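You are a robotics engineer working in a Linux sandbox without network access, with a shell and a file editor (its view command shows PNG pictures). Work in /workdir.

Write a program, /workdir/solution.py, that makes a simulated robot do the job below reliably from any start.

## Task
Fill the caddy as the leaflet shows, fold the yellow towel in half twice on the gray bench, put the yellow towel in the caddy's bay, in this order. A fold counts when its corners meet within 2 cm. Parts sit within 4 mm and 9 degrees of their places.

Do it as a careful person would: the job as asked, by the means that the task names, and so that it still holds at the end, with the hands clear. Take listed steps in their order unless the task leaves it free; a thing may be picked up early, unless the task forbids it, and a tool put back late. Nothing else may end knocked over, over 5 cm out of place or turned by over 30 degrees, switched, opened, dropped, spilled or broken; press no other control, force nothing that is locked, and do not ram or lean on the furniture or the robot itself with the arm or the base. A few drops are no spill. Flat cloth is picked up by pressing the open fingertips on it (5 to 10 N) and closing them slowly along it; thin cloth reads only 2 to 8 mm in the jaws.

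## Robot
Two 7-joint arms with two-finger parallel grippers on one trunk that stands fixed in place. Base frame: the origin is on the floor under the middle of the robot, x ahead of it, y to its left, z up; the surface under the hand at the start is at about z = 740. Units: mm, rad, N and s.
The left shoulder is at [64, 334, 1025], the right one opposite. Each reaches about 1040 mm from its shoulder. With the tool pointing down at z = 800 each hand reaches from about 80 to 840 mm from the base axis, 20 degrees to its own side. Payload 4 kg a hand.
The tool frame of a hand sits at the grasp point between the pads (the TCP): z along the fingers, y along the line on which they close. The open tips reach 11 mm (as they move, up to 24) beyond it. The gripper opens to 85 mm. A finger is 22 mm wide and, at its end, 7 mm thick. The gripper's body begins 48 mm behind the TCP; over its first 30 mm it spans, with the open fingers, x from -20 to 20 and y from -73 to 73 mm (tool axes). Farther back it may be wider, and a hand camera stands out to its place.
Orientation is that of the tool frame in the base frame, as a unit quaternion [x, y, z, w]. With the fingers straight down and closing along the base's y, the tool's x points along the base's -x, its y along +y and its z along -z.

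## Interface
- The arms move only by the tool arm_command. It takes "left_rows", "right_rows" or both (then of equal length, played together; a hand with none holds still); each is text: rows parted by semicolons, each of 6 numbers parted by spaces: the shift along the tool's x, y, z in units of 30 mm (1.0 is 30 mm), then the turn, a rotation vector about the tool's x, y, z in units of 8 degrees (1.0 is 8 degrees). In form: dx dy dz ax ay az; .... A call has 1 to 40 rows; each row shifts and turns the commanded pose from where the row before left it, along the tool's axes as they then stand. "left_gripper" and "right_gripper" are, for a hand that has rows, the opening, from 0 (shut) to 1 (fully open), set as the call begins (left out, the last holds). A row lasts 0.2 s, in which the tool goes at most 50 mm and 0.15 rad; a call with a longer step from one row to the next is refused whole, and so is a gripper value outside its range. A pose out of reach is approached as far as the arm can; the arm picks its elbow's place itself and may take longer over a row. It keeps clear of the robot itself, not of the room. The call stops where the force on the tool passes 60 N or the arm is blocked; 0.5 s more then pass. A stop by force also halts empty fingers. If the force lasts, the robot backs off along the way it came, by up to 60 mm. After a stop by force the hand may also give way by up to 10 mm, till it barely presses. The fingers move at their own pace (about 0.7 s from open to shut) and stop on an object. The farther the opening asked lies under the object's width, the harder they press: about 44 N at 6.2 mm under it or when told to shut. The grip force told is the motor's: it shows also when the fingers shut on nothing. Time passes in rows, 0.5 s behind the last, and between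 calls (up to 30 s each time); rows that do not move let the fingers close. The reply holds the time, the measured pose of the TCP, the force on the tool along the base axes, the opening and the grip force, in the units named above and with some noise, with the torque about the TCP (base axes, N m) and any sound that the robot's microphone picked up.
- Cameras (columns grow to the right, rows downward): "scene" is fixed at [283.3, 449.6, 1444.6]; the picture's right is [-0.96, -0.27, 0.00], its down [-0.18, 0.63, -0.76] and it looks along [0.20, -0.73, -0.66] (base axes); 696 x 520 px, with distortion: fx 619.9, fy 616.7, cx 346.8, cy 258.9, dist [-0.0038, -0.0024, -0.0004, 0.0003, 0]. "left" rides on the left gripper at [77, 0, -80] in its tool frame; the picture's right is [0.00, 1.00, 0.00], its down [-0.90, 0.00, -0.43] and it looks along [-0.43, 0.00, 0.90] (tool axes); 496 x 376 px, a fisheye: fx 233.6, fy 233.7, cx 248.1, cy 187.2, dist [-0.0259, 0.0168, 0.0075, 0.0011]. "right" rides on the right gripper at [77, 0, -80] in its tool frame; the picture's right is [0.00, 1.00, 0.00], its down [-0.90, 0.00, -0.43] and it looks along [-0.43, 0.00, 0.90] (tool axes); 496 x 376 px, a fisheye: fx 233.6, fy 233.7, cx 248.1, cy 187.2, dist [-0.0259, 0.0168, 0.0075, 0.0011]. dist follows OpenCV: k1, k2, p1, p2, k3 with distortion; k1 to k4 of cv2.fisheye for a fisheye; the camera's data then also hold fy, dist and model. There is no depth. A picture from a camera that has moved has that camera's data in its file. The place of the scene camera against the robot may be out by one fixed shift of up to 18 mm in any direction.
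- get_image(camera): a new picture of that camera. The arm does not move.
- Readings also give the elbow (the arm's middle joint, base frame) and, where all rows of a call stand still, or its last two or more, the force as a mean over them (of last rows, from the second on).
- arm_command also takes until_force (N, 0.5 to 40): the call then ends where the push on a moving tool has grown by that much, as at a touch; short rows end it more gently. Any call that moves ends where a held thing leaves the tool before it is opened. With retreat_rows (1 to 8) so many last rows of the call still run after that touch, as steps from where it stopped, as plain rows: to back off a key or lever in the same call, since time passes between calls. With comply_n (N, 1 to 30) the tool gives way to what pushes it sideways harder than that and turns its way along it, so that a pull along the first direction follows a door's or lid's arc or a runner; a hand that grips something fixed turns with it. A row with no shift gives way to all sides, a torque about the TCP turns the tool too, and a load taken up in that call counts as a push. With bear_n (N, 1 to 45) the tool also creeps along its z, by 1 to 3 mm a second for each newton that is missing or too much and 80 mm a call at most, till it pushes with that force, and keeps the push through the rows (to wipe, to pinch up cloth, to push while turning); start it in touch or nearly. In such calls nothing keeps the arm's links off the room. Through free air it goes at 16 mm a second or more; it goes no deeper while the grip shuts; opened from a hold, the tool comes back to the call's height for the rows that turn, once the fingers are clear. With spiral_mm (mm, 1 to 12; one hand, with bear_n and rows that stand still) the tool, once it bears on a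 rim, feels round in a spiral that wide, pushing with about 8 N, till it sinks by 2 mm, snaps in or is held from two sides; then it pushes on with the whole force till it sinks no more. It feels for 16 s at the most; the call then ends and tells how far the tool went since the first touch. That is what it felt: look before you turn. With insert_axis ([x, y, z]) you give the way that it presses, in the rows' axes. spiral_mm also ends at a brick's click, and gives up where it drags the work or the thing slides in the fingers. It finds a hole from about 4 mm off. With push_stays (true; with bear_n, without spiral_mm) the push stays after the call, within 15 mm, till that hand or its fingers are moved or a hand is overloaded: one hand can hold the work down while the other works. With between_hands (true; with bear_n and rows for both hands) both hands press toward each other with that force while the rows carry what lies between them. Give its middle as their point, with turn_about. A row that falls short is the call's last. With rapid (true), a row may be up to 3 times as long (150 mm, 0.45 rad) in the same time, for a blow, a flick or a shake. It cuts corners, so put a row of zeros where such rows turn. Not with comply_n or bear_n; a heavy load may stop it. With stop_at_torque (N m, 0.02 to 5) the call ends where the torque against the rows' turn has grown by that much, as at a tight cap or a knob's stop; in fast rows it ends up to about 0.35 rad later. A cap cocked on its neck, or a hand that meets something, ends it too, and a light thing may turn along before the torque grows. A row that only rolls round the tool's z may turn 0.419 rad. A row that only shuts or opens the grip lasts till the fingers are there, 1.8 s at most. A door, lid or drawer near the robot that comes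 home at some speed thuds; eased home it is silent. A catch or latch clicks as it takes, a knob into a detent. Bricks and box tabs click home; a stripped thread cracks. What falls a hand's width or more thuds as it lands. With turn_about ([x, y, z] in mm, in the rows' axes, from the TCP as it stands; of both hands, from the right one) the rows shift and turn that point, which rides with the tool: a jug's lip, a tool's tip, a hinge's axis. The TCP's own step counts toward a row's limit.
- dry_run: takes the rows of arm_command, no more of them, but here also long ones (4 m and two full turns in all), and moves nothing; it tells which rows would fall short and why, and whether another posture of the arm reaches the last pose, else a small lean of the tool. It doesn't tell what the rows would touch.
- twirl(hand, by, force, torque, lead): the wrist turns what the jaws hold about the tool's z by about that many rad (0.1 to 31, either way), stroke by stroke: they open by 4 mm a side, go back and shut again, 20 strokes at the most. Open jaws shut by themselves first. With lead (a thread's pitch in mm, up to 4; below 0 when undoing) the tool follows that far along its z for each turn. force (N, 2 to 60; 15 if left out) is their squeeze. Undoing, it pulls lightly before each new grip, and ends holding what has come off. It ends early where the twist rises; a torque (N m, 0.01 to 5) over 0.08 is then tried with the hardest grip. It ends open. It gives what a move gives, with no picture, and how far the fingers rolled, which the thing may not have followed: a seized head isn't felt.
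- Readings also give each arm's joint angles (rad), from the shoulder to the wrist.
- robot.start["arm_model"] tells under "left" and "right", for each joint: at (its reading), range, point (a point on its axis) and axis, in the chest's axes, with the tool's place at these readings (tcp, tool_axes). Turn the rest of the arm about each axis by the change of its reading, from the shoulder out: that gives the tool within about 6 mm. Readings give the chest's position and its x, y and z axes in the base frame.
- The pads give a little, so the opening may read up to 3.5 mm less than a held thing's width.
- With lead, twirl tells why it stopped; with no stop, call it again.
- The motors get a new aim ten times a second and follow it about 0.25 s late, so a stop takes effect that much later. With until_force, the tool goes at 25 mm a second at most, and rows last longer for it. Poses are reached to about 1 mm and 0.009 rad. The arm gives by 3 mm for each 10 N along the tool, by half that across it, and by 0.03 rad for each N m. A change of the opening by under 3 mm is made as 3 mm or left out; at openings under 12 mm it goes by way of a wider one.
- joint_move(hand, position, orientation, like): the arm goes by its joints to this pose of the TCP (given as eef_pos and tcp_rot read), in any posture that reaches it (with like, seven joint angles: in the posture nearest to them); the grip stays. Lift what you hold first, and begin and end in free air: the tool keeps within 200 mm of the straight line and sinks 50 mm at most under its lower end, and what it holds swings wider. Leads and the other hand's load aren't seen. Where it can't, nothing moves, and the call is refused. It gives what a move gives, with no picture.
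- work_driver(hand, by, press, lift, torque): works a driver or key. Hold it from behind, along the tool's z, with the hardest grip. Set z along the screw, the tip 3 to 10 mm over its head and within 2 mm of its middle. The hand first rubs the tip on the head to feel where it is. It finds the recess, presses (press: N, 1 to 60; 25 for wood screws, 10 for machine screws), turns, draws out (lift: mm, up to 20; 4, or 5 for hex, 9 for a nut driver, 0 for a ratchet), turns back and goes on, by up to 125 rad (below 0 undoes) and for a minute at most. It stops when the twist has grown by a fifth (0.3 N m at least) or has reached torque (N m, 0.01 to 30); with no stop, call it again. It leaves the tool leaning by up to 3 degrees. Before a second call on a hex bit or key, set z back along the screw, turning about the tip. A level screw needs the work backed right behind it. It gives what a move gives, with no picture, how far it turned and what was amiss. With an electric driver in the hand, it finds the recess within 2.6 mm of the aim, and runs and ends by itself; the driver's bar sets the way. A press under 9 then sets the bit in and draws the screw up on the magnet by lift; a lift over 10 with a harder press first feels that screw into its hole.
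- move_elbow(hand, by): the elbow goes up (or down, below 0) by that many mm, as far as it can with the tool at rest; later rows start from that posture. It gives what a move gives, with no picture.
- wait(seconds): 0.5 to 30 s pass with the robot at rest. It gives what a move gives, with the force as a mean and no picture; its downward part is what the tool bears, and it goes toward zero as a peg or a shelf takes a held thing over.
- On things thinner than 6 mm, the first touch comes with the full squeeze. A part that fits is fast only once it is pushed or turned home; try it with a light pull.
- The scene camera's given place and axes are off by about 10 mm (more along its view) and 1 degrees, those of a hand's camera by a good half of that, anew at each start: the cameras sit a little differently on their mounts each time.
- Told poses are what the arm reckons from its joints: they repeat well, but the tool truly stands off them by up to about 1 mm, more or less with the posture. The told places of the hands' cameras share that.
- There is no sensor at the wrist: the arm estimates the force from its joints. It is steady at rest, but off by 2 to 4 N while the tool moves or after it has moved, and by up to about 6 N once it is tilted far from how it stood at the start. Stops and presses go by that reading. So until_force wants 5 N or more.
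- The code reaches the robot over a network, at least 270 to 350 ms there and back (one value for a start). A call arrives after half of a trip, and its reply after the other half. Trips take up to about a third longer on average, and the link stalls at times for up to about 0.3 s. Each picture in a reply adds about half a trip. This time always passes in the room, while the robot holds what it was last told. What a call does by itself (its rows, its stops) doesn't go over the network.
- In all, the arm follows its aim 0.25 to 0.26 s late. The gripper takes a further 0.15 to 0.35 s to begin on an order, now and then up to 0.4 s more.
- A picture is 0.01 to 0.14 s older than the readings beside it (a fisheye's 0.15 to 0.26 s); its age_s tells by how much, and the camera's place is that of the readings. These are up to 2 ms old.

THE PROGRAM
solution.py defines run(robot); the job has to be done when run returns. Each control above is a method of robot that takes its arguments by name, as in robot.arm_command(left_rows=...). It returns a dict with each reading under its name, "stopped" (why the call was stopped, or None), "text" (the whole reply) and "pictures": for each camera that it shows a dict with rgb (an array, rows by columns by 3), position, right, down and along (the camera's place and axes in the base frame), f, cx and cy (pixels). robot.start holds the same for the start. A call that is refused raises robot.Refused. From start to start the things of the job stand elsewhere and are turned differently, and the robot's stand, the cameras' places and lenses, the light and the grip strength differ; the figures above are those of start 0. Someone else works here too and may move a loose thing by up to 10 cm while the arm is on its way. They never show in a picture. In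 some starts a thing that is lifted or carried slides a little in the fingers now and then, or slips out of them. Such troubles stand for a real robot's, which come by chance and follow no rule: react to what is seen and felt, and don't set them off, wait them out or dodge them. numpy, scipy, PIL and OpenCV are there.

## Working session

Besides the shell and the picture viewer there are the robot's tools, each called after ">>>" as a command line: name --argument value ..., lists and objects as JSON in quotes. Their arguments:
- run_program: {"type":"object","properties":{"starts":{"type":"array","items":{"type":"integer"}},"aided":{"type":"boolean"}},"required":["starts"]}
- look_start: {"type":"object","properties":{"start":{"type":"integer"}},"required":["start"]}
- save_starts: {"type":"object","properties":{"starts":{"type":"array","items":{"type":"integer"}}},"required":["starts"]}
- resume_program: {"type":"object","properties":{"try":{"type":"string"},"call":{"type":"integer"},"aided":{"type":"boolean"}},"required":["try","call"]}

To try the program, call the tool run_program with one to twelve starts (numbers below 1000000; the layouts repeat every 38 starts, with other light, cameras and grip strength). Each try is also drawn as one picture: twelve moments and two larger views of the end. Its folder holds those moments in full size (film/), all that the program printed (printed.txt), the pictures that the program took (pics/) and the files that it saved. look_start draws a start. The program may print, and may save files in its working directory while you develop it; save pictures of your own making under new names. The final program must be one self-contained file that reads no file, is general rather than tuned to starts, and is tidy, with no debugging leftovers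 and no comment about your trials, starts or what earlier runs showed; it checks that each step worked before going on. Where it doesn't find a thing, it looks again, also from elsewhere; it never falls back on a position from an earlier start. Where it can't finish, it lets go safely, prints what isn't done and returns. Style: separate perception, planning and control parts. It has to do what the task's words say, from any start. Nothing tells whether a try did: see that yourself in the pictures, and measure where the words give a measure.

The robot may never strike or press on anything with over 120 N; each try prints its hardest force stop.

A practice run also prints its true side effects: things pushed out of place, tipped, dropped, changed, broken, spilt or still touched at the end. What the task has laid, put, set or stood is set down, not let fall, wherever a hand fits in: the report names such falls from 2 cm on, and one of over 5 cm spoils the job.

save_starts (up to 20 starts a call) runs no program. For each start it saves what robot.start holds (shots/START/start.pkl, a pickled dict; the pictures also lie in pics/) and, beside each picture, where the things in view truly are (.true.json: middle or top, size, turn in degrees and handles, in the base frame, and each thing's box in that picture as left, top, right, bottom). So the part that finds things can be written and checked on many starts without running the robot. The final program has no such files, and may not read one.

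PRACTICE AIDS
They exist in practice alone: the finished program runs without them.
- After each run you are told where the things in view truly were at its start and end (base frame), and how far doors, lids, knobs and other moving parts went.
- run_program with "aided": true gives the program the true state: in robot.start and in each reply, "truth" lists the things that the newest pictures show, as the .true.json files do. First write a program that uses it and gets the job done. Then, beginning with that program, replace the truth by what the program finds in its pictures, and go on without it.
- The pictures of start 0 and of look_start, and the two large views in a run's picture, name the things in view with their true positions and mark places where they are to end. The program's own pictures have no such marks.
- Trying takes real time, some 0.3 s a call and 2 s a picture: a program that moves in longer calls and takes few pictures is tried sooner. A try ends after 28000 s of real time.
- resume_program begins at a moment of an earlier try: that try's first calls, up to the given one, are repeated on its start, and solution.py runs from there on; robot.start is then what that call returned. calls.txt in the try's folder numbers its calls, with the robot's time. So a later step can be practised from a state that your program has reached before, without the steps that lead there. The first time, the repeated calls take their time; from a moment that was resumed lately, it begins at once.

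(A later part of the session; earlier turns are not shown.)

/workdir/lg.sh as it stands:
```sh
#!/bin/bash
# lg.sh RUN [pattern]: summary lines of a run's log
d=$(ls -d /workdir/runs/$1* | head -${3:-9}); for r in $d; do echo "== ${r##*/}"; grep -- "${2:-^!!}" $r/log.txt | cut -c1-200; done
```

>>> run_program --starts '[76,97,85,64]' --aided true

```text
start 76: the program ran to its end; ended at 777 s after 363 calls; force stops 0; side effects: none; picture: runs/063_start76/film.png
truly, at the start (base frame, mm): green caddy middle [531.0, -199.0, 755.0], turned -89.0 degrees; bamboo rib middle [602.0, -441.0, 776.0], turned -92.0 degrees; blue rib middle [645.0, -443.0, 776.0], turned -92.0 degrees; red rib middle [559.0, -440.0, 776.0], turned -92.0 degrees; slip jar middle [326.0, -307.0, 765.0], turned -103.0 degrees; texture roller middle [591.0, -332.0, 765.0], turned 54.0 degrees; round stamp middle [414.0, -411.0, 775.0], turned -64.0 degrees; square stamp middle [420.0, -358.0, 775.0], turned -173.0 degrees; slip brush middle [371.0, -392.0, 819.0], turned -92.0 degrees; yellow towel middle [590.0, 35.0, 759.0], its own corners [[549.0, 31.0, 741.0], [504.0, 102.0, 760.0], [660.0, 35.0, 741.0], [636.0, -60.0, 741.0]], 27% lying open; gray bench top [685.0, -120.0, 740.0], turned -90.0 degrees; caddy's bay top [586.0, -198.0, 746.0], turned -89.0 degrees; drying board middle [504.0, -437.0, 754.0], turned -92.0 degrees
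truly, at the end (base frame, mm): green caddy middle [537.0, -214.0, 755.0], turned -89.0 degrees; bamboo rib middle [400.0, -165.0, 773.0], turned -89.0 degrees; blue rib middle [442.0, -166.0, 773.0], turned -89.0 degrees; red rib middle [480.0, -163.0, 773.0], turned -89.0 degrees; slip jar middle [473.0, -236.0, 771.0], turned -43.0 degrees; texture roller middle [479.0, -297.0, 779.0], turned 74.0 degrees; round stamp middle [409.0, -233.0, 772.0], turned -10.0 degrees; square stamp middle [410.0, -296.0, 772.0], turned -179.0 degrees; slip brush middle [447.0, -276.0, 816.0], turned -68.0 degrees; yellow towel middle [592.0, -196.0, 752.0], its own corners [[665.0, -117.0, 749.0], [667.0, -122.0, 759.0], [658.0, -130.0, 747.0], [654.0, -131.0, 748.0]], 27% lying open; gray bench top [685.0, -120.0, 740.0], turned -90.0 degrees; caddy's bay top [592.0, -212.0, 746.0], turned -89.0 degrees; drying board middle [504.0, -437.0, 754.0], turned -92.0 degrees
Done: the caddy is filled and the folded towel lies in its bay.

start 97: the program ran to its end; ended at 526 s after 284 calls; force stops 0; side effects: none; picture: runs/063_start97/film.png
truly, at the start (base frame, mm): green caddy middle [605.0, -115.0, 755.0], turned -77.0 degrees; bamboo rib middle [693.0, -430.0, 776.0], turned -90.0 degrees; blue rib middle [736.0, -430.0, 776.0], turned -90.0 degrees; red rib middle [650.0, -430.0, 776.0], turned -90.0 degrees; slip jar middle [862.0, -429.0, 765.0], turned 119.0 degrees; texture roller middle [502.0, -296.0, 773.0], turned -137.0 degrees; round stamp middle [661.0, -352.0, 775.0], turned 56.0 degrees; square stamp middle [520.0, -491.0, 775.0], turned -45.0 degrees; slip brush middle [460.0, -390.0, 819.0], turned -90.0 degrees; yellow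 towel middle [662.0, 122.0, 759.0], its own corners [[611.0, 113.0, 741.0], [595.0, 196.0, 766.0], [720.0, 105.0, 741.0], [671.0, 22.0, 741.0]], 22% lying open; gray bench top [785.0, -120.0, 740.0], turned -90.0 degrees; caddy's bay top [659.0, -102.0, 746.0], turned -77.0 degrees; drying board middle [595.0, -430.0, 754.0], turned -90.0 degrees
truly, at the end (base frame, mm): green caddy middle [604.0, -115.0, 755.0], turned -77.0 degrees; bamboo rib middle [562.0, -420.0, 752.0], turned -150.0 degrees; blue rib middle [500.0, -86.0, 773.0], turned -77.0 degrees; red rib middle [539.0, -77.0, 773.0], turned -77.0 degrees; slip jar middle [862.0, -429.0, 765.0], turned 119.0 degrees; texture roller middle [584.0, -285.0, 750.0], turned -153.0 degrees; round stamp middle [685.0, -301.0, 752.0], turned -166.0 degrees; square stamp middle [520.0, -491.0, 775.0], turned -44.0 degrees; slip brush middle [458.0, -396.0, 819.0], turned -91.0 degrees; yellow towel middle [640.0, 160.0, 755.0], its own corners [[658.0, 209.0, 741.0], [778.0, 83.0, 744.0], [622.0, 249.0, 746.0], [505.0, 214.0, 745.0]], 27% lying open; gray bench top [785.0, -120.0, 740.0], turned -90.0 degrees; caddy's bay top [657.0, -102.0, 746.0], turned -77.0 degrees; drying board middle [595.0, -430.0, 754.0], turned -90.0 degrees
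bamboo rib: it is not as it was set down
bamboo rib: it is not where it was
bamboo rib: it is not where it was
bamboo rib: it is not where it was
Not done: filling the caddy and folding the towel and laying it in the bay (the bamboo rib could not be set in its hole).

start 85: the program ran to its end; ended at 750 s after 332 calls; force stops 0; side effects: none; picture: runs/063_start85/film.png
truly, at the start (base frame, mm): green caddy middle [516.0, -207.0, 755.0], turned -80.0 degrees; bamboo rib middle [606.0, -515.0, 776.0], turned -91.0 degrees; blue rib middle [649.0, -516.0, 776.0], turned -91.0 degrees; red rib middle [563.0, -515.0, 776.0], turned -91.0 degrees; slip jar middle [550.0, -646.0, 758.0], turned 4.0 degrees; texture roller middle [377.0, -394.0, 750.0], turned -3.0 degrees; round stamp middle [425.0, -748.0, 766.0], turned -22.0 degrees; square stamp middle [434.0, -556.0, 775.0], turned 45.0 degrees; slip brush middle [374.0, -471.0, 819.0], turned -91.0 degrees; yellow towel middle [600.0, -42.0, 764.0], its own corners [[554.0, -84.0, 741.0], [513.0, -1.0, 757.0], [659.0, -23.0, 741.0], [675.0, -113.0, 746.0]], 23% lying open; gray bench top [685.0, -220.0, 740.0], turned -90.0 degrees; caddy's bay top [570.0, -197.0, 746.0], turned -80.0 degrees; drying board middle [508.0, -514.0, 754.0], turned -91.0 degrees
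truly, at the end (base frame, mm): green caddy middle [516.0, -207.0, 755.0], turned -80.0 degrees; bamboo rib middle [374.0, -180.0, 773.0], turned -79.0 degrees; blue rib middle [414.0, -173.0, 773.0], turned -80.0 degrees; red rib middle [453.0, -167.0, 773.0], turned -79.0 degrees; slip jar middle [456.0, -239.0, 771.0], turned -161.0 degrees; texture roller middle [472.0, -299.0, 779.0], turned -145.0 degrees; round stamp middle [393.0, -247.0, 772.0], turned 32.0 degrees; square stamp middle [403.0, -310.0, 772.0], turned 101.0 degrees; slip brush middle [431.0, -276.0, 816.0], turned -65.0 degrees; yellow towel middle [568.0, -193.0, 751.0], its own corners [[623.0, -105.0, 748.0], [624.0, -104.0, 754.0], [629.0, -119.0, 751.0], [625.0, -111.0, 747.0]], 27% lying open; gray bench top [685.0, -220.0, 740.0], turned -90.0 degrees; caddy's bay top [570.0, -197.0, 746.0], turned -80.0 degrees; drying board middle [507.0, -514.0, 754.0], turned -91.0 degrees
texture roller: it is not where it was
Done: the caddy is filled and the folded towel lies in its bay.

start 64: the program ran to its end; ended at 1148 s after 511 calls; force stops 0; side effects: none; picture: runs/063_start64/film.png
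truly, at the start (base frame, mm): green caddy middle [486.0, -245.0, 755.0], turned -100.0 degrees; bamboo rib middle [583.0, -526.0, 776.0], turned -89.0 degrees; blue rib middle [626.0, -525.0, 776.0], turned -89.0 degrees; red rib middle [540.0, -526.0, 776.0], turned -89.0 degrees; slip jar middle [345.0, -689.0, 765.0], turned -81.0 degrees; texture roller middle [478.0, -640.0, 773.0], turned -114.0 degrees; round stamp middle [506.0, -720.0, 766.0], turned 131.0 degrees; square stamp middle [649.0, -384.0, 751.0], turned -172.0 degrees; slip brush middle [350.0, -489.0, 819.0], turned -89.0 degrees; yellow towel middle [494.0, -75.0, 764.0], its own corners [[465.0, -58.0, 741.0], [440.0, -7.0, 767.0], [536.0, -45.0, 742.0], [528.0, -179.0, 774.0]], 21% lying open; gray bench top [685.0, -220.0, 740.0], turned -90.0 degrees; caddy's bay top [540.0, -255.0, 746.0], turned -100.0 degrees; drying board middle [485.0, -527.0, 754.0], turned -89.0 degrees
truly, at the end (base frame, mm): green caddy middle [486.0, -246.0, 755.0], turned -100.0 degrees; bamboo rib middle [362.0, -172.0, 773.0], turned -100.0 degrees; blue rib middle [401.0, -179.0, 773.0], turned -100.0 degrees; red rib middle [441.0, -185.0, 773.0], turned -100.0 degrees; slip jar middle [419.0, -256.0, 771.0], turned 4.0 degrees; texture roller middle [413.0, -317.0, 779.0], turned -77.0 degrees; round stamp middle [356.0, -241.0, 772.0], turned -168.0 degrees; square stamp middle [345.0, -303.0, 772.0], turned -11.0 degrees; slip brush middle [383.0, -282.0, 816.0], turned -55.0 degrees; yellow towel middle [496.0, 120.0, 742.0], its own corners [[587.0, -46.0, 752.0], [350.0, -28.0, 746.0], [363.0, 284.0, 748.0], [575.0, 250.0, 742.0]], 86% lying open; gray bench top [685.0, -220.0, 740.0], turned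 -90.0 degrees; caddy's bay top [540.0, -255.0, 746.0], turned -100.0 degrees
ENOUGH
```

```bash
cd /workdir; ./lg.sh 063_start76 '^!!' | cut -c1-210; ./lg.sh 063_start85 '^!!' | cut -c1-210
```

```text
== 063_start76
!!   look#11 area 0.24 cut 0 flaws [191,189] C [[255,76,1],[210,147,20],[366,80,1],[342,-15,1]]
!! FILLED #223 t404.9
!!   look#226 area 0.26 cut 0 flaws [193,182] C [[255,75,1],[210,146,20],[366,79,1],[342,-16,1]]
!! STEP open_out #226 t411.6
!!   pinch r w3.3 at[232,130] corner 2
!!   tip [52,44,-364] true [57,29,-366]
!!   caught l w1.5 L370 corner3 [2,1,20] z [1157,1393,1156,1029]
!!   tip [69,-19,-344] true [74,-31,-347]
!!   caught r w1.5 L352 corner1 [13,0,-17] z [1135,1042,1184,1394]
!!   look#260 area 0.54 cut 57 flaws [53,32] C [[91,157,6],[334,-3,4],[124,192,3],[290,392,15]]
!!   pinch r w2.0 at[105,156] corner 2
!!   look#275 area 0.82 cut 0 flaws [12,30] C [[298,19,29],[39,34,11],[76,346,1],[311,306,32]]
!! STEP lay_anew #275 t533.9
!!   pinch l w2.4 at[110,328] corner 32 r w2.4 at[75,41] corner 31
!!   panel#290 f0 m2.07 [498,125] 0 L [228.8 222.9] W [314.  313.7] stray [4,8,3,1] blunt [1,7,1,1] C [[-84,-157,1],[71,-153,13],[70,157,3],[-126,130,1]] [155,198,290,310]
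!! STEP lay_anew #290 t575.2
!!   pinch l w2.4 at[122,308] corner 31 r w2.4 at[129,27] corner 20
!!   panel#307 f0 m0.84 [493,123] 1 L [236.6 235.2] W [314.2 316.8] stray [1,2,3,2] blunt [0,2,3,1] C [[63,-158,3],[-117,-157,10],[-117,157,1],[73,147,27]] [180,192,306,314]
!! STEP fold_sheet #307 t620.5
!!   pinch l w2.4 at[225,314] corner 36 r w2.4 at[229,23] corner 24
!!   panel#320 f1 m0.67 [492,79] 28 L [321.3 313.2] W [148.4 147.4] stray [4,3,2,3] blunt [6,4,1,1] C [[-160,66,1],[-156,71,11],[160,72,1],[157,66,1]] [6,12]
!! STEP fold_strip #320 t656.2
!!   pinch l w3.3 at[185,147] corner 144 r w2.9 at[226,69] corner 188
!!     pinched#327 w3.3/2.9 285 [[43,111,1],[45,117,11],[290,254,1],[290,249,1]]
!!   panel#335 f2 m0.48 [434,70] 2 L [155.9 159.5] W [140.9 147. ] stray [2,2,2,4] blunt [0,3,2,3] C [[-78,69,3],[-73,72,16],[-69,76,1],[-75,68,2]] [16]
!!     patted#341 w16.1/0.0 20 [[53,193,1],[54,199,8],[69,190,1],[63,182,1]]
!! STEP stow #341 t722.5
!!   pinch r w11.7 at[128,114] corner 98
!!     pinched#350 w16.1/11.7 19 [[47,192,1],[48,196,9],[64,190,1],[58,182,1]]
!!     unpleated#357 w16.1/80.1 19 [[371,-73,9],[373,-78,19],[364,-86,7],[360,-87,8]]
!!   panel#361 f2 m1.77 [589,-193] 2 L [157.  150.5] W [148.4 160.3] stray [9,10,7,3] blunt [2,13,3,3] C [[78,74,9],[80,68,19],[71,61,7],[67,60,8]] [19]
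!! Done: the caddy is filled and the folded towel lies in its bay.
!! END spread 19 t776.5
== 063_start85
!!   look#11 area 0.23 cut 0 flaws [179,193] C [[268,-48,1],[227,35,17],[373,13,1],[389,-77,6]]
!! STEP fetch #11 t27.7
!!   look#14 area 0.21 cut 0 flaws [186,186] C [[268,-48,1],[227,35,17],[373,13,1],[389,-77,6]]
!!   pinch r w3.9 at[247,7] corner 12
!! texture roller: it is not where it was
!! FILLED #211 t425.4
!!   look#214 area 0.34 cut 0 flaws [191,77] C [[300,140,1],[360,70,25],[172,204,10],[111,149,3]]
!! STEP open_out #214 t430.5
!!   pinch l w2.4 at[144,193] corner 33
!!   tip [55,-65,-256] true [53,-66,-263]
!!   caught r w1.2 L266 corner1 [7,0,6] z [1221,1135,1183,1360]
!!   tip [-28,48,-343] true [-35,57,-347]
!!   caught l w1.2 L344 corner3 [5,1,-10] z [1175,1390,1169,1051]
!!   look#249 area 0.49 cut 42 flaws [275,37] C [[100,205,3],[302,-4,9],[103,193,2],[291,397,46]]
!!   pinch r w1.5 at[115,198] corner 5
!!   panel#263 f0 m1.34 [481,140] -9 L [303.6 315.4] W [282.5 293.2] stray [2,5,3,5] blunt [0,3,5,5] C [[-148,144,11],[-153,-146,6],[158,-139,3],[158,142,1]] [281,290,306,311]
!! STEP lay_anew #263 t555.6
!!   pinch l w2.4 at[94,317] corner 23 r w2.4 at[51,57] corner 22
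!!   panel#280 f0 m0.42 [474,124] 3 L [280.2 279.7] W [294.3 290.5] stray [3,3,3,2] blunt [3,0,4,1] C [[115,145,13],[108,-146,8],[-141,-143,1],[-139,148,6]] [249,254,291,291]
!! STEP fold_sheet #280 t601.7
!!   pinch l w2.4 at[190,288] corner 80 r w2.7 at[204,21] corner 75
!!   panel#293 f1 m0.36 [491,95] 28 L [293.9 292.9] W [155.3 156.6] stray [2,3,2,2] blunt [0,4,3,1] C [[148,77,3],[-147,76,2],[-145,77,3],[149,77,7]] [2,4]
!! STEP fold_strip #293 t640.2
!!   pinch l w3.9 at[181,153] corner 136 r w3.3 at[227,66] corner 190
!!     pinched#300 w3.9/3.3 263 [[273,254,3],[45,126,2],[47,128,3],[274,255,7]]
!!   panel#308 f2 m0.44 [440,85] 1 L [149.4 147.8] W [152.  156.3] stray [3,3,2,1] blunt [2,4,1,1] C [[-73,75,2],[-74,78,6],[-68,80,6],[-64,75,1]] [12]
!!     patted#314 w15.9/0.0 12 [[72,189,2],[70,192,6],[77,194,6],[81,189,1]]
!! STEP stow #314 t702.5
!!   pinch r w9.6 at[128,115] corner 96
!!     pinched#320 w15.9/9.6 13 [[61,194,2],[60,196,7],[67,189,7],[71,194,1]]
!!     unpleated#326 w15.9/80.4 16 [[329,-75,8],[330,-74,14],[335,-89,11],[331,-81,7]]
!!   panel#330 f2 m1.58 [566,-194] 14 L [158.9 157.2] W [149.5 146. ] stray [3,4,2,4] blunt [5,1,2,5] C [[77,73,8],[78,74,14],[79,58,11],[77,67,7]] [16]
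!! Done: the caddy is filled and the folded towel lies in its bay.
!! END spread 16 t750.2
```

```bash
cd /workdir; ./lg.sh 063_start64 '^!!' | cut -c1-210;  ./lg.sh 063_start97 '^!!\|^>' | cut -c1-170
```

```text
== 063_start64
!!   look#11 area 0.20 cut 0 flaws [215,167] C [[171,2,1],[146,53,27],[242,15,2],[234,-119,34]]
!! STEP fetch #11 t27.3
!!   look#14 area 0.20 cut 0 flaws [214,165] C [[171,2,1],[146,53,27],[242,15,2],[234,-119,34]]
!!   pinch r w3.6 at[148,-24] corner 38
!! FILLED #232 t423.2
!!   look#234 area 0.22 cut 0 flaws [124,197] C [[242,41,11],[184,111,5],[223,208,1],[233,-8,1]]
!! STEP open_out #234 t426.7
!!   pinch l w3.6 at[239,183] corner 7
!!   tip [38,11,-298] true [29,11,-298]
!!   caught r w2.2 L304 corner0 [2,0,6] z [1096,1208,1392,1171]
!!   tip [7,83,-319] true [11,81,-319]
!!   caught l w1.4 L325 corner2 [-13,0,-4] z [1395,1201,1091,1167]
!!   look#272 area 0.52 cut 52 flaws [143,32] C [[300,-4,16],[114,158,10],[290,375,41],[74,197,3]]
!!   pinch r w2.5 at[88,193] corner 4
!!   panel#287 f0 m2.08 [477,105] -5 L [300.1 312.7] W [273.2 294.3] stray [17,4,3,7] blunt [1,5,6,4] C [[-151,-145,1],[-147,148,4],[146,153,4],[151,-137,17]] [290,294,294,302]
!! STEP lay_anew #287 t560.6
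!!   pinch l w2.5 at[86,307] corner 32 r w2.5 at[58,43] corner 21
!!   panel#304 f0 m1.35 [480,96] 0 L [262.9 264.1] W [294.3 288.8] stray [2,2,9,9] blunt [0,3,2,13] C [[86,-146,5],[86,144,5],[-131,142,9],[-132,-146,1]] [217,218,288,290]
!! STEP lay_anew #304 t605.7
!!   pinch l w2.5 at[89,283] corner 24 r w2.5 at[92,26] corner 34
!!   panel#321 f0 m0.58 [477,95] 1 L [262.8 264.6] W [289.7 292. ] stray [4,3,3,4] blunt [2,3,6,1] C [[-131,-146,1],[-129,145,3],[107,147,19],[87,-143,3]] [218,237,291,291]
!! STEP fold_sheet #321 t650.9
!!   pinch l w2.5 at[206,287] corner 61 r w2.5 at[210,22] corner 50
!!   panel#337 f1 m0.62 [491,65] 28 L [296.2 287.8] W [155.9 157.3] stray [5,5,3,2] blunt [5,7,1,1] C [[-149,73,2],[146,77,4],[149,74,3],[-146,74,1]] [3,4]
!! STEP fold_strip #337 t694.2
!!   pinch l w4.0 at[181,154] corner 136 r w3.2 at[228,67] corner 191
!!     pinched#344 w4.0/3.2 265 [[45,127,2],[274,254,4],[278,254,3],[47,129,1]]
!!   panel#352 f2 m1.11 [438,57] 0 L [150.9 147.5] W [153.4 157.6] stray [6,7,1,3] blunt [1,11,2,1] C [[-68,77,3],[-63,75,1],[-72,73,1],[-77,70,2]] [15]
!! STEP open_out #352 t737.9
!!   pinch r w2.5 at[91,59] corner 126
!!   tip [40,-20,-325] true [46,-29,-324]
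!!   caught l w1.4 L331 corner2 [-3,0,20] z [1356,1124,1074,1266]
!!   tip [-7,19,-376] true [-7,19,-383]
!!   caught r w1.4 L379 corner0 [9,0,3] z [1011,1139,1399,1150]
!!   look#388 area 0.37 cut 88 flaws [215,66] C [[283,-14,1],[103,161,5],[291,390,18],[105,190,1]]
!!   pinch r w3.2 at[106,177] corner 14
!!   look#407 area 0.48 cut 0 flaws [30,30] C [[58,-29,1],[324,11,1],[318,299,28],[324,32,22]]
!! STEP open_out #407 t882.1
!!   pinch r w2.5 at[91,-18] corner 32
!!   tip [-51,31,-388] true [-47,26,-392]
!!   caught l w2.2 L391 corner2 [0,0,-1] z [1413,1121,1009,1160]
!!   tip [38,-40,-349] true [38,-36,-354]
!!   caught r w1.4 L352 corner0 [8,-1,4] z [1040,1149,1398,1184]
!!   look#443 area 0.43 cut 33 flaws [219,37] C [[298,-8,8],[98,172,9],[290,391,38],[130,215,3]]
!!   pinch r w2.5 at[111,169] corner 21
!!   panel#457 f0 m4.57 [476,98] 2 L [271.3 290.4] W [285.1 316.7] stray [14,13,6,11] blunt [0,21,6,7] C [[-142,-154,10],[147,-135,1],[158,135,2],[-111,127,1]] [269,270,283,290]
!! STEP lay_anew #457 t1007.1
!!   pinch l w2.5 at[84,274] corner 16 r w2.5 at[76,12] corner 21
!!   panel#474 f0 m2.76 [485,114] -8 L [243.9 256.2] W [292.1 316.1] stray [23,14,7,6] blunt [3,11,3,4] C [[124,-152,9],[-110,-150,16],[-139,150,11],[70,141,2]] [210,235,297,301]
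!! STEP lay_anew #474 t1052.9
!!   pinch l w2.5 at[109,323] corner 33 r w3.2 at[93,49] corner 22
!!   panel#491 f0 m1.79 [487,95] 3 L [248.4 244.8] W [312.2 310.6] stray [13,12,10,10] blunt [1,18,2,9] C [[-126,-155,8],[76,-148,22],[88,155,11],[-102,128,1]] [192,203,284,303]
!! STEP lay_anew #491 t1098.2
!!   pinch l w2.5 at[108,275] corner 16 r w2.5 at[109,7] corner 20
!!   panel#511 f0 m0.64 [482,121] -3 L [244.2 261.8] W [314.3 310.6] stray [5,1,5,5] blunt [0,3,2,1] C [[114,-161,12],[-123,-156,6],[-128,156,8],[86,134,2]] [215,238,296,312]
!! ENOUGH
!! END spread 399 t1147.6
== 063_start97
!!   look#11 area 0.19 cut 0 flaws [184,226] C [[225,48,1],[209,131,26],[334,40,1],[285,-43,1]]
!! STEP fetch #11 t27.6
!!   look#15 area 0.19 cut 0 flaws [189,220] C [[225,48,1],[209,131,26],[334,40,1],[285,-43,1]]
!!   pinch r w4.0 at[228,102] corner 47
> confirm red rib True 0.60 err[0.6 0.5 0.2] tilt 0.0/0 yaw -0.1
> confirm blue rib True 0.66 err[0.5 0.2 0.2] tilt 0.0/0 yaw -0.3
> confirm bamboo rib True 0.53 err[0.5 0.3 0.2] tilt 0.0/0 yaw -0.1
> confirm slip brush True 0.48 err[0.2 0.5 0. ] tilt 0.0/0
> seek slip jar True 0.67 err[ 0.1 -0.   0. ] tilt 0.0/0
> seek texture roller True 0.67 err[0.8 0.7 0. ] tilt 0.0/0
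> seek round stamp True 0.59 err[0.6 0.9 0. ] tilt 0.0/0
> seek square stamp True 0.62 err[0.7 0.5 0. ] tilt 0.0/0 yaw 0.3
>> PLAN red rib 1.3 [ 650.6 -429.5  799.3] 90/0 -> [540.9 -77.4 796.3] 103/0 28
> confirm red rib True 0.78 err[0.2 0.1 0.2] tilt 0.0/0 yaw 0.5
> confirm red rib True 0.65 err[ 0.7 -0.1  0.2] tilt 0.0/0 yaw -0.4
> confirm red rib True 0.70 err[0.5 0.2 0.2] tilt 0.0/0 yaw 1.2
> held same [0. 0. 0.] L0.61 err[ 0.5 -0.   0. ] tilt 0.3/0 yaw 0.2
> caddy True [604.8, -113.43] 12.95 [605.0, -115.0, 755.0] 13.0
> lowered True [0.2 0.3 0. ]
> inhole red rib 0.65 err[0.4 0.5 0.2] tilt 0.4/0 yaw -0.1
> confirm_in_hole red rib True 0.65 err[0.4 0.5 0.2] tilt 0.4/0 yaw -0.1
>> PLAN blue rib 2.4 [ 736.5 -429.8  799.3] 90/0 -> [501.6 -85.6 796.3] 103/0 28
> confirm blue rib True 0.78 err[-0.1  0.6  0.2] tilt 0.0/0 yaw 0.7
> confirm blue rib True 0.73 err[ 0.7 -0.3  0.2] tilt 0.0/0 yaw 0.0
> confirm blue rib True 0.70 err[ 0.6 -0.2  0.2] tilt 0.0/0 yaw -0.1
> held same [0. 0. 0.] L0.42 err[-0.   0.1 19.3] tilt 0.1/9 yaw -0.2
> caddy True [604.91, -113.18] 13.04 [605.0, -115.0, 755.0] 13.0
> lowered False [-1.1  1.1 30.1]
> held same [0. 0. 0.] L0.40 err[ 0.2 -0.5 18.2] tilt 0.3/9 yaw -0.1
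> confirm blue rib True 0.75 err[-0.   0.5  0.2] tilt 0.0/0 yaw 0.4
>> PLAN blue rib 1.1 [ 625.  -600.5  790.3] 0/0 -> [501.7 -85.6 796.3] 103/0 28
> confirm blue rib True 0.80 err[0.  0.4 0.2] tilt 0.0/0 yaw 1.1
> confirm blue rib True 0.72 err[-0.4  0.   0.2] tilt 0.0/0 yaw 0.2
> confirm blue rib True 0.79 err[-0.3  0.1  0.2] tilt 0.0/0 yaw 0.3
> held same [0. 0. 0.] L0.50 err[ 0.2 -0.4  0.2] tilt 0.2/0 yaw 0.2
> caddy True [603.94, -113.91] 13.14 [604.0, -115.0, 755.0] 13.0
> lowered True [-0.5  0.3  0.2]
> inhole blue rib 0.70 err[ 0.3 -0.4  0.2] tilt 0.7/0 yaw 0.2
> confirm_in_hole blue rib True 0.70 err[ 0.3 -0.4  0.2] tilt 0.7/0 yaw 0.2
>> PLAN bamboo rib 1.4 [ 693.5 -429.7  799.3] 90/0 -> [461.8 -95.5 796.3] 103/0 28
> confirm bamboo rib True 0.46 err[ 2.6 -1.1  0.2] tilt 0.0/0 yaw -0.1
> confirm bamboo rib True 0.47 err[ 2.6 -1.1  0.2] tilt 0.0/0 yaw -0.1
> confirm bamboo rib True 0.38 err[ 2.6 -1.1  0.2] tilt 0.0/0 yaw -0.1
> held same [0. 0. 0.] L0.35 err[ 0.2  0.2 17.6] tilt 0.2/2 yaw 0.2
> caddy True [603.94, -113.91] 13.14 [604.0, -115.0, 755.0] 13.0
> lowered False [-0.5  1.8 22.6]
> held same [0. 0. 0.] L0.33 err[ 0.3 -1.  22.5] tilt 0.2/2 yaw -0.1
> confirm bamboo rib True 0.63 err[-0.4  0.2  0.2] tilt 0.0/0 yaw -0.0
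>> PLAN bamboo rib 1.0 [ 519.6 -596.8  790.3] -0/0 -> [461.8 -95.5 796.3] 103/0 28
> confirm bamboo rib True 0.68 err[-0.1  0.1  0.2] tilt 0.0/0 yaw 0.9
> confirm bamboo rib True 0.65 err[-0.3 -0.4  0.2] tilt 0.0/0 yaw 0.4
> confirm bamboo rib True 0.67 err[-0.3 -0.3  0.2] tilt 0.0/0 yaw 0.3
> held same [0. 0. 0.] L0.27 err[0.6 0.1 2.5] tilt 0.1/1 yaw 0.1
> caddy True [603.94, -113.91] 13.14 [604.0, -115.0, 755.0] 13.0
> lowered False [ 0.1 -0.2  2.7]
> held same [0. 0. 0.] L0.27 err[-0.8 -1.4 25.5] tilt 0.2/3 yaw 0.3
> confirm bamboo rib False 0.00 err[-14.   19.   24.2] tilt 0.0/90 yaw -2.0
!! bamboo rib: it is not as it was set down
> seek bamboo rib False None
> seek bamboo rib False None
> seek bamboo rib False None
> seek bamboo rib True 0.44 err[1.  0.6 0. ] tilt 90.0/90 yaw -0.4
> seek bamboo rib True 0.45 err[0.6 0.1 0. ] tilt 90.0/90 yaw -0.5
>> PLAN bamboo rib 5.3 [ 568.3 -425.4  766.3] -58/20 -> [ 520.  -584.1  757.3] -90/20 85.0
> confirm bamboo rib True 0.42 err[ 0.2 -0.4  0. ] tilt 90.0/90 yaw -0.9
> confirm bamboo rib True 0.31 err[-0.1  0.   0. ] tilt 90.0/90 yaw 0.4
> confirm bamboo rib True 0.37 err[-0.  -0.1  0. ] tilt 90.0/90 yaw 0.3
> held same [0. 0. 0.] L0.49 err[-0.3  0.4  0.3] tilt 89.8/90 yaw 32.7
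> confirm bamboo rib True 0.70 err[-0.2 -0.1  0. ] tilt 90.0/90 yaw 0.3
>> PLAN bamboo rib 3.2 [ 519.7 -585.8  754.3] -90/-0 -> [ 554.4 -406.8  763.3] -60/-0 85.0
> confirm bamboo rib True 0.42 err[1.7 1.  0. ] tilt 90.0/90 yaw 1.7
> confirm bamboo rib True 0.46 err[-0.2  2.8  0. ] tilt 90.0/90 yaw 0.9
> confirm bamboo rib True 0.48 err[-0.2 -0.3  0. ] tilt 90.0/90 yaw -0.1
> held same [0. 0. 0.] L0.20 err[ 0.9 -0.5  2. ] tilt 90.1/94 yaw -29.1
> confirm bamboo rib True 0.31 err[-0.4  1.   0. ] tilt 90.0/90 yaw 0.2
>> PLAN bamboo rib 3.2 [ 553.9 -405.8  763.3] -60/0 -> [ 554.4 -406.8  763.3] -60/0 85.0
> confirm bamboo rib False 0.31 err[-0.4  1.   0. ] tilt 90.0/90 yaw 0.2
!! bamboo rib: it is not where it was
> seek bamboo rib True 0.46 err[0.3 0.2 0. ] tilt 90.0/90 yaw -0.3
>> PLAN bamboo rib 4.1 [ 554.8 -406.5  763.3] 120/0 -> [ 581.2 -695.6  754.3] -30/0 85.0
> confirm bamboo rib False 0.46 err[0.3 0.2 0. ] tilt 90.0/90 yaw -0.3
!! bamboo rib: it is not where it was
> seek bamboo rib True 0.49 err[0.6 0.7 0. ] tilt 90.0/90 yaw -0.5
>> PLAN bamboo rib 6.2 [ 555.1 -406.1  763.3] -61/0 -> [ 554.4 -406.8  763.3] -60/0 85.0
> confirm bamboo rib False 0.49 err[0.6 0.7 0. ] tilt 90.0/90 yaw -0.5
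!! bamboo rib: it is not where it was
> seek bamboo rib True 0.47 err[0.3 0.4 0. ] tilt 90.0/90 yaw -0.8
>> PLAN bamboo rib 6.8 [ 555.2 -406.9  766.7] -61/-25 -> [ 520.  -585.5  757.7] -90/-25 85.0
> confirm bamboo rib True 0.39 err[-0.   0.2  0. ] tilt 90.0/90 yaw -1.9
> confirm bamboo rib True 0.33 err[-0.9  0.4  0. ] tilt 90.0/90 yaw 0.5
> confirm bamboo rib True 0.36 err[-0.6  0.5  0. ] tilt 90.0/90 yaw -0.4
> held same [0. 0. 0.] L0.35 err[0.5 0.6 1.1] tilt 90.1/90 yaw 29.6
> confirm bamboo rib True 0.40 err[-0.1  3.5  0. ] tilt 90.0/90 yaw -0.0
>> PLAN bamboo rib 3.2 [ 520.3 -582.2  754.3] -88/-0 -> [ 554.4 -406.8  763.3] -60/-0 85.0
> confirm bamboo rib True 0.41 err[1.7 0.8 0. ] tilt 90.0/90 yaw 1.2
> confirm bamboo rib True 0.41 err[-0.2  2.7  0. ] tilt 90.0/90 yaw 1.0
> confirm bamboo rib True 0.47 err[0.3 0.1 0. ] tilt 90.0/90 yaw -1.0
> held same [0. 0. 0.] L0.14 err[0.3 1.1 0.8] tilt 90.1/90 yaw -16.0
> confirm bamboo rib True 0.32 err[-0.9  0.8  0. ] tilt 90.0/90 yaw -0.4
!! Not done: filling the caddy and folding the towel and laying it in the bay (the bamboo rib could not be set in its hole).
!! END spread 303 t525.7
```

```bash
cd /workdir; grep -n "PLAN blue rib 2.4" -A32 runs/063_start97/log.txt | cut -c1-200; grep -n "PLAN bamboo rib 1.4" -A62 runs/063_start97/log.txt | cut -c1-200
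```

```text
75:>> PLAN blue rib 2.4 [ 736.5 -429.8  799.3] 90/0 -> [501.6 -85.6 796.3] 103/0 28
76-  #54 arm_c t117.7 r229 r[ 666.7 -429.5  868.6] F[ 0.6 -0.1 -1. ] w27.9/0 q[-0.4  1.1  0.4  1.2  1.5] {'right_gripper': 0.33} 
77-#55 img right
78-> confirm blue rib True 0.78 err[-0.1  0.6  0.2] tilt 0.0/0 yaw 0.7
79-  #56 arm_c t119.9 r233 r[ 736.4 -429.3  854.3] F[ 1.3 -1.5 -0.3] w27.9/0 q[-0.4  0.6  0.4  1.4  1.6]  
80-  #57 arm_c t123.2 r236 r[ 736.3 -429.5  798.9] F[ 0.9 -1.4  0. ] w27.9/0 q[-0.4  0.7  0.4  1.3  1.6] {'until_force': 12} 
81-#58 img right
82-> confirm blue rib True 0.73 err[ 0.7 -0.3  0.2] tilt 0.0/0 yaw 0.0
83-> confirm blue rib True 0.70 err[ 0.6 -0.2  0.2] tilt 0.0/0 yaw -0.1
84-  #59 arm_c t125.5 r239 r[ 735.3 -429.3  799.3] F[ 2.4 -0.1  0.2] w6.0/30 q[-0.4  0.7  0.4  1.3  1.6] {'right_gripper': 0.0} 
85-  #60 arm_c t127.0 r242 r[ 736.1 -429.   823.4] F[ 0.3 -1.6 -1.4] w6.0/0 q[-0.4  0.7  0.4  1.4  1.6]  
86-  #61 arm_c t130.9 r247 r[500.8 -85.2 827.9] F[0.8 0.3 0.4] w6.0/31 q[-0.5  1.6  0.4  0.9  0.9]  
87-#62 img right
88-> held same [0. 0. 0.] L0.42 err[-0.   0.1 19.3] tilt 0.1/9 yaw -0.2
89-> caddy True [604.91, -113.18] 13.04 [605.0, -115.0, 755.0] 13.0
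90-  #63 arm_c t133.0 r251 r[502.5 -83.  822.2] F[-0.9  0.1 13.3] w6.0/30 q[-0.5  1.6  0.4  0.9  0.9]  
91-  #64 arm_c t134.4 r253 r[502.4 -83.8 822.4] F[-0.3  0.1  0.6] w6.0/30 q[-0.5  1.6  0.4  0.9  0.9] {'until_force': 8} stopped in row 1 (right hand): the force on the tool changed by as much as 
92-  #65 arm_c t135.4 r255 r[502.1 -84.9 826.9] F[ 1.3 -1.3 -0.8] w6.0/30 q[-0.5  1.6  0.4  0.9  1. ]  
93-  #66 arm_c t136.9 r256 r[503.2 -83.4 822.1] F[-0.7 -1.7 13.7] w6.0/31 q[-0.5  1.6  0.4  0.9  1. ]  
94-  #67 arm_c t138.3 r258 r[503.7 -83.6 822.2] F[2.2 0.4 1.7] w6.0/31 q[-0.5  1.6  0.4  0.9  1. ] {'until_force': 8} stopped in row 1 (right hand): the force on the tool changed by as much as 
95-  #68 arm_c t139.3 r259 r[502.9 -85.3 826.4] F[ 2.7 -0.8 -1.4] w6.0/31 q[-0.5  1.6  0.4  0.9  1. ]  
96-  #69 arm_c t140.8 r261 r[501.2 -84.8 822.2] F[ 2.8 -2.  13.3] w6.0/31 q[-0.5  1.6  0.4  0.9  0.9]  
97-  #70 arm_c t142.3 r263 r[500.2 -85.2 822.2] F[ 1.7 -0.3  1.9] w6.0/31 q[-0.5  1.6  0.4  0.9  0.9] {'until_force': 8} stopped in row 1 (right hand): the force on the tool changed by as much as 
98-  #71 arm_c t143.3 r265 r[499.7 -86.1 826.8] F[ 2.3 -2.  -0.5] w6.0/30 q[-0.5  1.6  0.4  0.9  0.9]  
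99-  #72 arm_c t144.8 r266 r[501.6 -85.6 822.1] F[-0.5 -2.  13.2] w6.0/30 q[-0.5  1.6  0.4  0.9  1. ]  
100-  #73 arm_c t146.2 r268 r[502.4 -86.2 822.5] F[ 1.5 -0.1  2.1] w6.0/30 q[-0.5  1.6  0.4  0.9  1. ] {'until_force': 8} stopped in row 1 (right hand): the force on the tool changed by as much as 
101-  #74 arm_c t147.2 r269 r[501.7 -87.  826.4] F[ 2.1 -0.8 -1.8] w6.0/30 q[-0.5  1.6  0.4  0.9  1. ]  
102-  #75 arm_c t148.7 r271 r[501.5 -83.3 821.5] F[ 1.  -4.7 13.5] w6.0/31 q[-0.5  1.6  0.4  0.9  1. ]  
103-  #76 arm_c t150.1 r273 r[501.2 -83.2 820.8] F[ 2.1 -1.6  0.1] w6.0/31 q[-0.5  1.6  0.4  0.9  1. ] {'until_force': 8} stopped in row 1 (right hand): the force on the tool changed by as much as 
104-  #77 arm_c t151.1 r274 r[500.5 -83.8 826. ] F[ 2.1  0.3 -2.7] w6.0/30 q[-0.5  1.6  0.4  0.9  0.9]  
105-> lowered False [-1.1  1.1 30.1]
106-  #78 arm_c t152.8 r277 r[501.1 -84.2 851.1] F[ 0.1 -1.9 -0.2] w6.0/31 q[-0.5  1.6  0.4  1.   1. ]  
107-  #79 arm_c t157.7 r283 r[ 619.  -600.5  821.8] F[ 2.2 -1.3 -0.9] w6.0/31 q[-0.   1.1  0.   1.1  0.4]  
145:>> PLAN bamboo rib 1.4 [ 693.5 -429.7  799.3] 90/0 -> [461.8 -95.5 796.3] 103/0 28
146-  #106 arm_c t199.5 r345 r[ 623.4 -430.1  869.6] F[ 1.5 -1.4  0. ] w27.9/0 q[-0.4  1.3  0.3  1.1  1.5] {'right_gripper': 0.33} 
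147-#107 img right
148-> confirm bamboo rib True 0.46 err[ 2.6 -1.1  0.2] tilt 0.0/0 yaw -0.1
149-  #108 arm_c t201.7 r349 r[ 693.6 -430.2  855. ] F[ 0.1 -2.1  1.3] w27.9/0 q[-0.4  0.9  0.3  1.3  1.6]  
150-  #109 arm_c t204.9 r352 r[ 693.8 -429.9  799.1] F[ 0.7 -1.4  0.5] w27.9/0 q[-0.4  1.   0.4  1.1  1.5] {'until_force': 12} 
151-#110 img right
152-> confirm bamboo rib True 0.47 err[ 2.6 -1.1  0.2] tilt 0.0/0 yaw -0.1
153-> confirm bamboo rib True 0.38 err[ 2.6 -1.1  0.2] tilt 0.0/0 yaw -0.1
154-  #111 arm_c t207.1 r356 r[ 694.1 -429.9  799.4] F[ 2.1 -0.8  0.9] w6.0/30 q[-0.4  1.   0.4  1.1  1.5] {'right_gripper': 0.0} 
155-  #112 arm_c t208.6 r358 r[ 694.2 -430.3  825.2] F[ 1.3 -1.3 -0.7] w6.0/15 q[-0.4  1.   0.3  1.2  1.5]  
156-  #113 arm_c t212.6 r364 r[461.2 -95.6 828.5] F[ 0.3 -0.9 -0.7] w6.0/30 q[-0.4  1.7  0.4  0.8  0.9]  
157-#114 img right
158-> held same [0. 0. 0.] L0.35 err[ 0.2  0.2 17.6] tilt 0.2/2 yaw 0.2
159-> caddy True [603.94, -113.91] 13.14 [604.0, -115.0, 755.0] 13.0
160-  #115 arm_c t214.7 r368 r[461.4 -95.7 814.8] F[ 1.6 -0.5  0.1] w6.0/31 q[-0.4  1.7  0.4  0.8  0.9]  
161-  #116 arm_c t216.1 r370 r[462.1 -95.5 813.5] F[ 0.8 -0.3  0.2] w6.0/30 q[-0.4  1.7  0.4  0.8  0.9] {'until_force': 8} stopped in row 1 (right hand): the force on the tool changed by as much as 
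162-  #117 arm_c t217.1 r371 r[461.6 -95.5 818.5] F[ 0.8  0.3 -0.6] w6.0/31 q[-0.4  1.7  0.4  0.8  0.9]  
163-  #118 arm_c t218.4 r373 r[462.9 -95.2 814.1] F[-0.6 -0.9 -0.4] w6.0/31 q[-0.4  1.7  0.4  0.8  0.9]  
164-  #119 arm_c t219.9 r375 r[462.9 -95.  813.4] F[ 1.7 -0.5  0.9] w6.0/30 q[-0.4  1.7  0.4  0.8  0.9] {'until_force': 8} stopped in row 1 (right hand): the force on the tool changed by as much as 
165-  #120 arm_c t220.9 r377 r[462.7 -95.3 818.4] F[ 1.1 -1.6 -1.5] w6.0/31 q[-0.4  1.7  0.4  0.8  0.9]  
166-  #121 arm_c t222.2 r379 r[460.8 -95.7 814.9] F[ 1.4 -0.9 -0.5] w6.0/31 q[-0.4  1.8  0.4  0.8  0.9]  
167-  #122 arm_c t223.6 r381 r[461.5 -95.5 813.5] F[ 1.  -0.3 -0.1] w6.0/30 q[-0.4  1.8  0.4  0.8  0.9] {'until_force': 8} stopped in row 1 (right hand): the force on the tool changed by as much as 
168-  #123 arm_c t224.7 r382 r[460.3 -95.8 817.7] F[ 2.2 -0.1 -1.4] w6.0/30 q[-0.4  1.8  0.4  0.8  0.9]  
169-  #124 arm_c t225.9 r385 r[461.8 -96.8 815.2] F[ 1.5 -1.  -0.4] w6.0/30 q[-0.4  1.7  0.4  0.8  0.9]  
170-  #125 arm_c t227.2 r387 r[461.7 -96.8 813.4] F[ 1.7 -1.1  0.1] w6.0/30 q[-0.4  1.7  0.4  0.8  0.9] {'until_force': 8} stopped in row 1 (right hand): the force on the tool changed by as much as 
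171-  #126 arm_c t228.3 r388 r[461.6 -96.9 818.1] F[ 1.1 -0.8  0.3] w6.0/31 q[-0.4  1.7  0.4  0.8  0.9]  
172-  #127 arm_c t229.5 r390 r[460.7 -93.8 814.5] F[ 1.7 -2.1 -0.7] w6.0/31 q[-0.4  1.7  0.4  0.8  0.9]  
173-  #128 arm_c t230.9 r391 r[462.  -93.8 813.4] F[ 1.  -0.7  0.3] w6.0/31 q[-0.4  1.7  0.4  0.8  0.9] {'until_force': 8} stopped in row 1 (right hand): the force on the tool changed by as much as 
174-  #129 arm_c t231.9 r392 r[461.3 -93.5 818.7] F[ 1.  -1.2 -1. ] w6.0/30 q[-0.4  1.7  0.4  0.8  0.9]  
175-> lowered False [-0.5  1.8 22.6]
176-  #130 arm_c t233.6 r395 r[461.3 -93.9 843. ] F[ 1.  -1.1 -0.9] w6.0/31 q[-0.4  1.7  0.4  0.8  0.9]  
177-  #131 arm_c t239.5 r404 r[ 517.6 -600.   820.3] F[ 1.1 -1.5 -0.3] w6.0/31 q[ 0.   1.5 -0.   0.9  0.6]  
178-#132 img right
179-> held same [0. 0. 0.] L0.33 err[ 0.3 -1.  22.5] tilt 0.2/2 yaw -0.1
180-  #133 arm_c t241.4 r407 r[ 519.9 -600.6  812.8] F[-2.5 -0.3 11. ] w6.0/30 q[ 0.   1.5 -0.   0.9  0.6]  
181-  #134 arm_c t243.0 r410 r[ 521.  -601.7  812.6] F[ 0.3 -1.6  0.4] w6.0/31 q[ 0.   1.5 -0.   0.9  0.5] {'until_force': 15} stopped in row 1 (right hand): the force on the tool changed by as much a
182-  #135 arm_c t244.1 r411 r[ 520.5 -599.9  812.4] F[ 2.  -1.8  2. ] w6.0/31 q[ 0.   1.5 -0.   0.9  0.6]  
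183-  #136 arm_c t245.8 r413 r[ 520.  -599.9  811.4] F[ 0.8 -1.1  0.7] w17.9/0 q[ 0.   1.5 -0.   0.9  0.6] {'right_gripper': 0.21} 
184-  #137 arm_c t247.8 r414 r[ 520.  -600.2  896.8] F[ 1.1 -1.2 -0.4] w17.9/0 q[ 0.   1.4 -0.   1.1  0.5]  
185-#138 img right
186-  #139 arm_c t250.2 r417 r[ 520.  -510.3  897.4] F[ 0.8 -1.   0.4] w17.9/0 q[ 0.   1.6 -0.   1.   0.4]  
187-#140 img right
188-> confirm bamboo rib True 0.63 err[-0.4  0.2  0.2] tilt 0.0/0 yaw -0.0
189->> PLAN bamboo rib 1.0 [ 519.6 -596.8  790.3] -0/0 -> [461.8 -95.5 796.3] 103/0 28
190-  #141 arm_c t252.6 r420 r[ 518.9 -526.1  860.3] F[ 0.5 -0.2  0.6] w27.9/0 q[ 0.   1.6 -0.   0.9  0.4] {'right_gripper': 0.33} 
191-#142 img right
192-> confirm bamboo rib True 0.68 err[-0.1  0.1  0.2] tilt 0.0/0 yaw 0.9
193-  #143 arm_c t254.8 r423 r[ 519.9 -596.5  844.7] F[ 1.5 -1.1  0.2] w27.9/0 q[ 0.   1.5 -0.   0.9  0.6]  
194-  #144 arm_c t258.1 r426 r[ 519.9 -596.3  789.6] F[ 2.3 -0.6  0.8] w27.9/0 q[ 0.   1.5 -0.   0.8  0.6] {'until_force': 12} 
195-#145 img right
196-> confirm bamboo rib True 0.65 err[-0.3 -0.4  0.2] tilt 0.0/0 yaw 0.4
197-> confirm bamboo rib True 0.67 err[-0.3 -0.3  0.2] tilt 0.0/0 yaw 0.3
198-  #146 arm_c t260.3 r429 r[ 520.1 -596.4  790. ] F[ 2.7 -0.4  0.8] w6.0/30 q[ 0.   1.5 -0.   0.8  0.6] {'right_gripper': 0.0} 
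199-  #147 arm_c t261.8 r431 r[ 519.7 -596.2  815.6] F[ 0.6 -1.7 -0.3] w6.0/30 q[ 0.   1.5 -0.   0.9  0.6]  
200-  #148 arm_c t267.4 r438 r[460.5 -95.7 828.8] F[ 1.2 -1.7 -0.7] w6.0/30 q[-0.4  1.7  0.4  0.8  0.9]  
201-#149 img right
202-> held same [0. 0. 0.] L0.27 err[0.6 0.1 2.5] tilt 0.1/1 yaw 0.1
203-> caddy True [603.94, -113.91] 13.14 [604.0, -115.0, 755.0] 13.0
204-  #150 arm_c t269.5 r442 r[461.  -95.7 814.6] F[ 0.9 -1.4 -0.4] w6.0/30 q[-0.4  1.8  0.4  0.8  0.9]  
205-  #151 arm_c t271.4 r445 r[461.7 -95.3 798.7] F[-0.2 -1.3 -0.1] w6.0/30 q[-0.4  1.8  0.4  0.7  0.9] {'until_force': 8} stopped in row 2 (right hand): the force on the tool changed by as much as 
206-  #152 arm_c t272.8 r446 r[461.9 -95.5 798.3] F[-2.5 -3.4 11.2] w6.0/30 q[-0.4  1.8  0.4  0.7  0.9] {'until_force': 14} 
207-> lowered False [ 0.1 -0.2  2.7]
```

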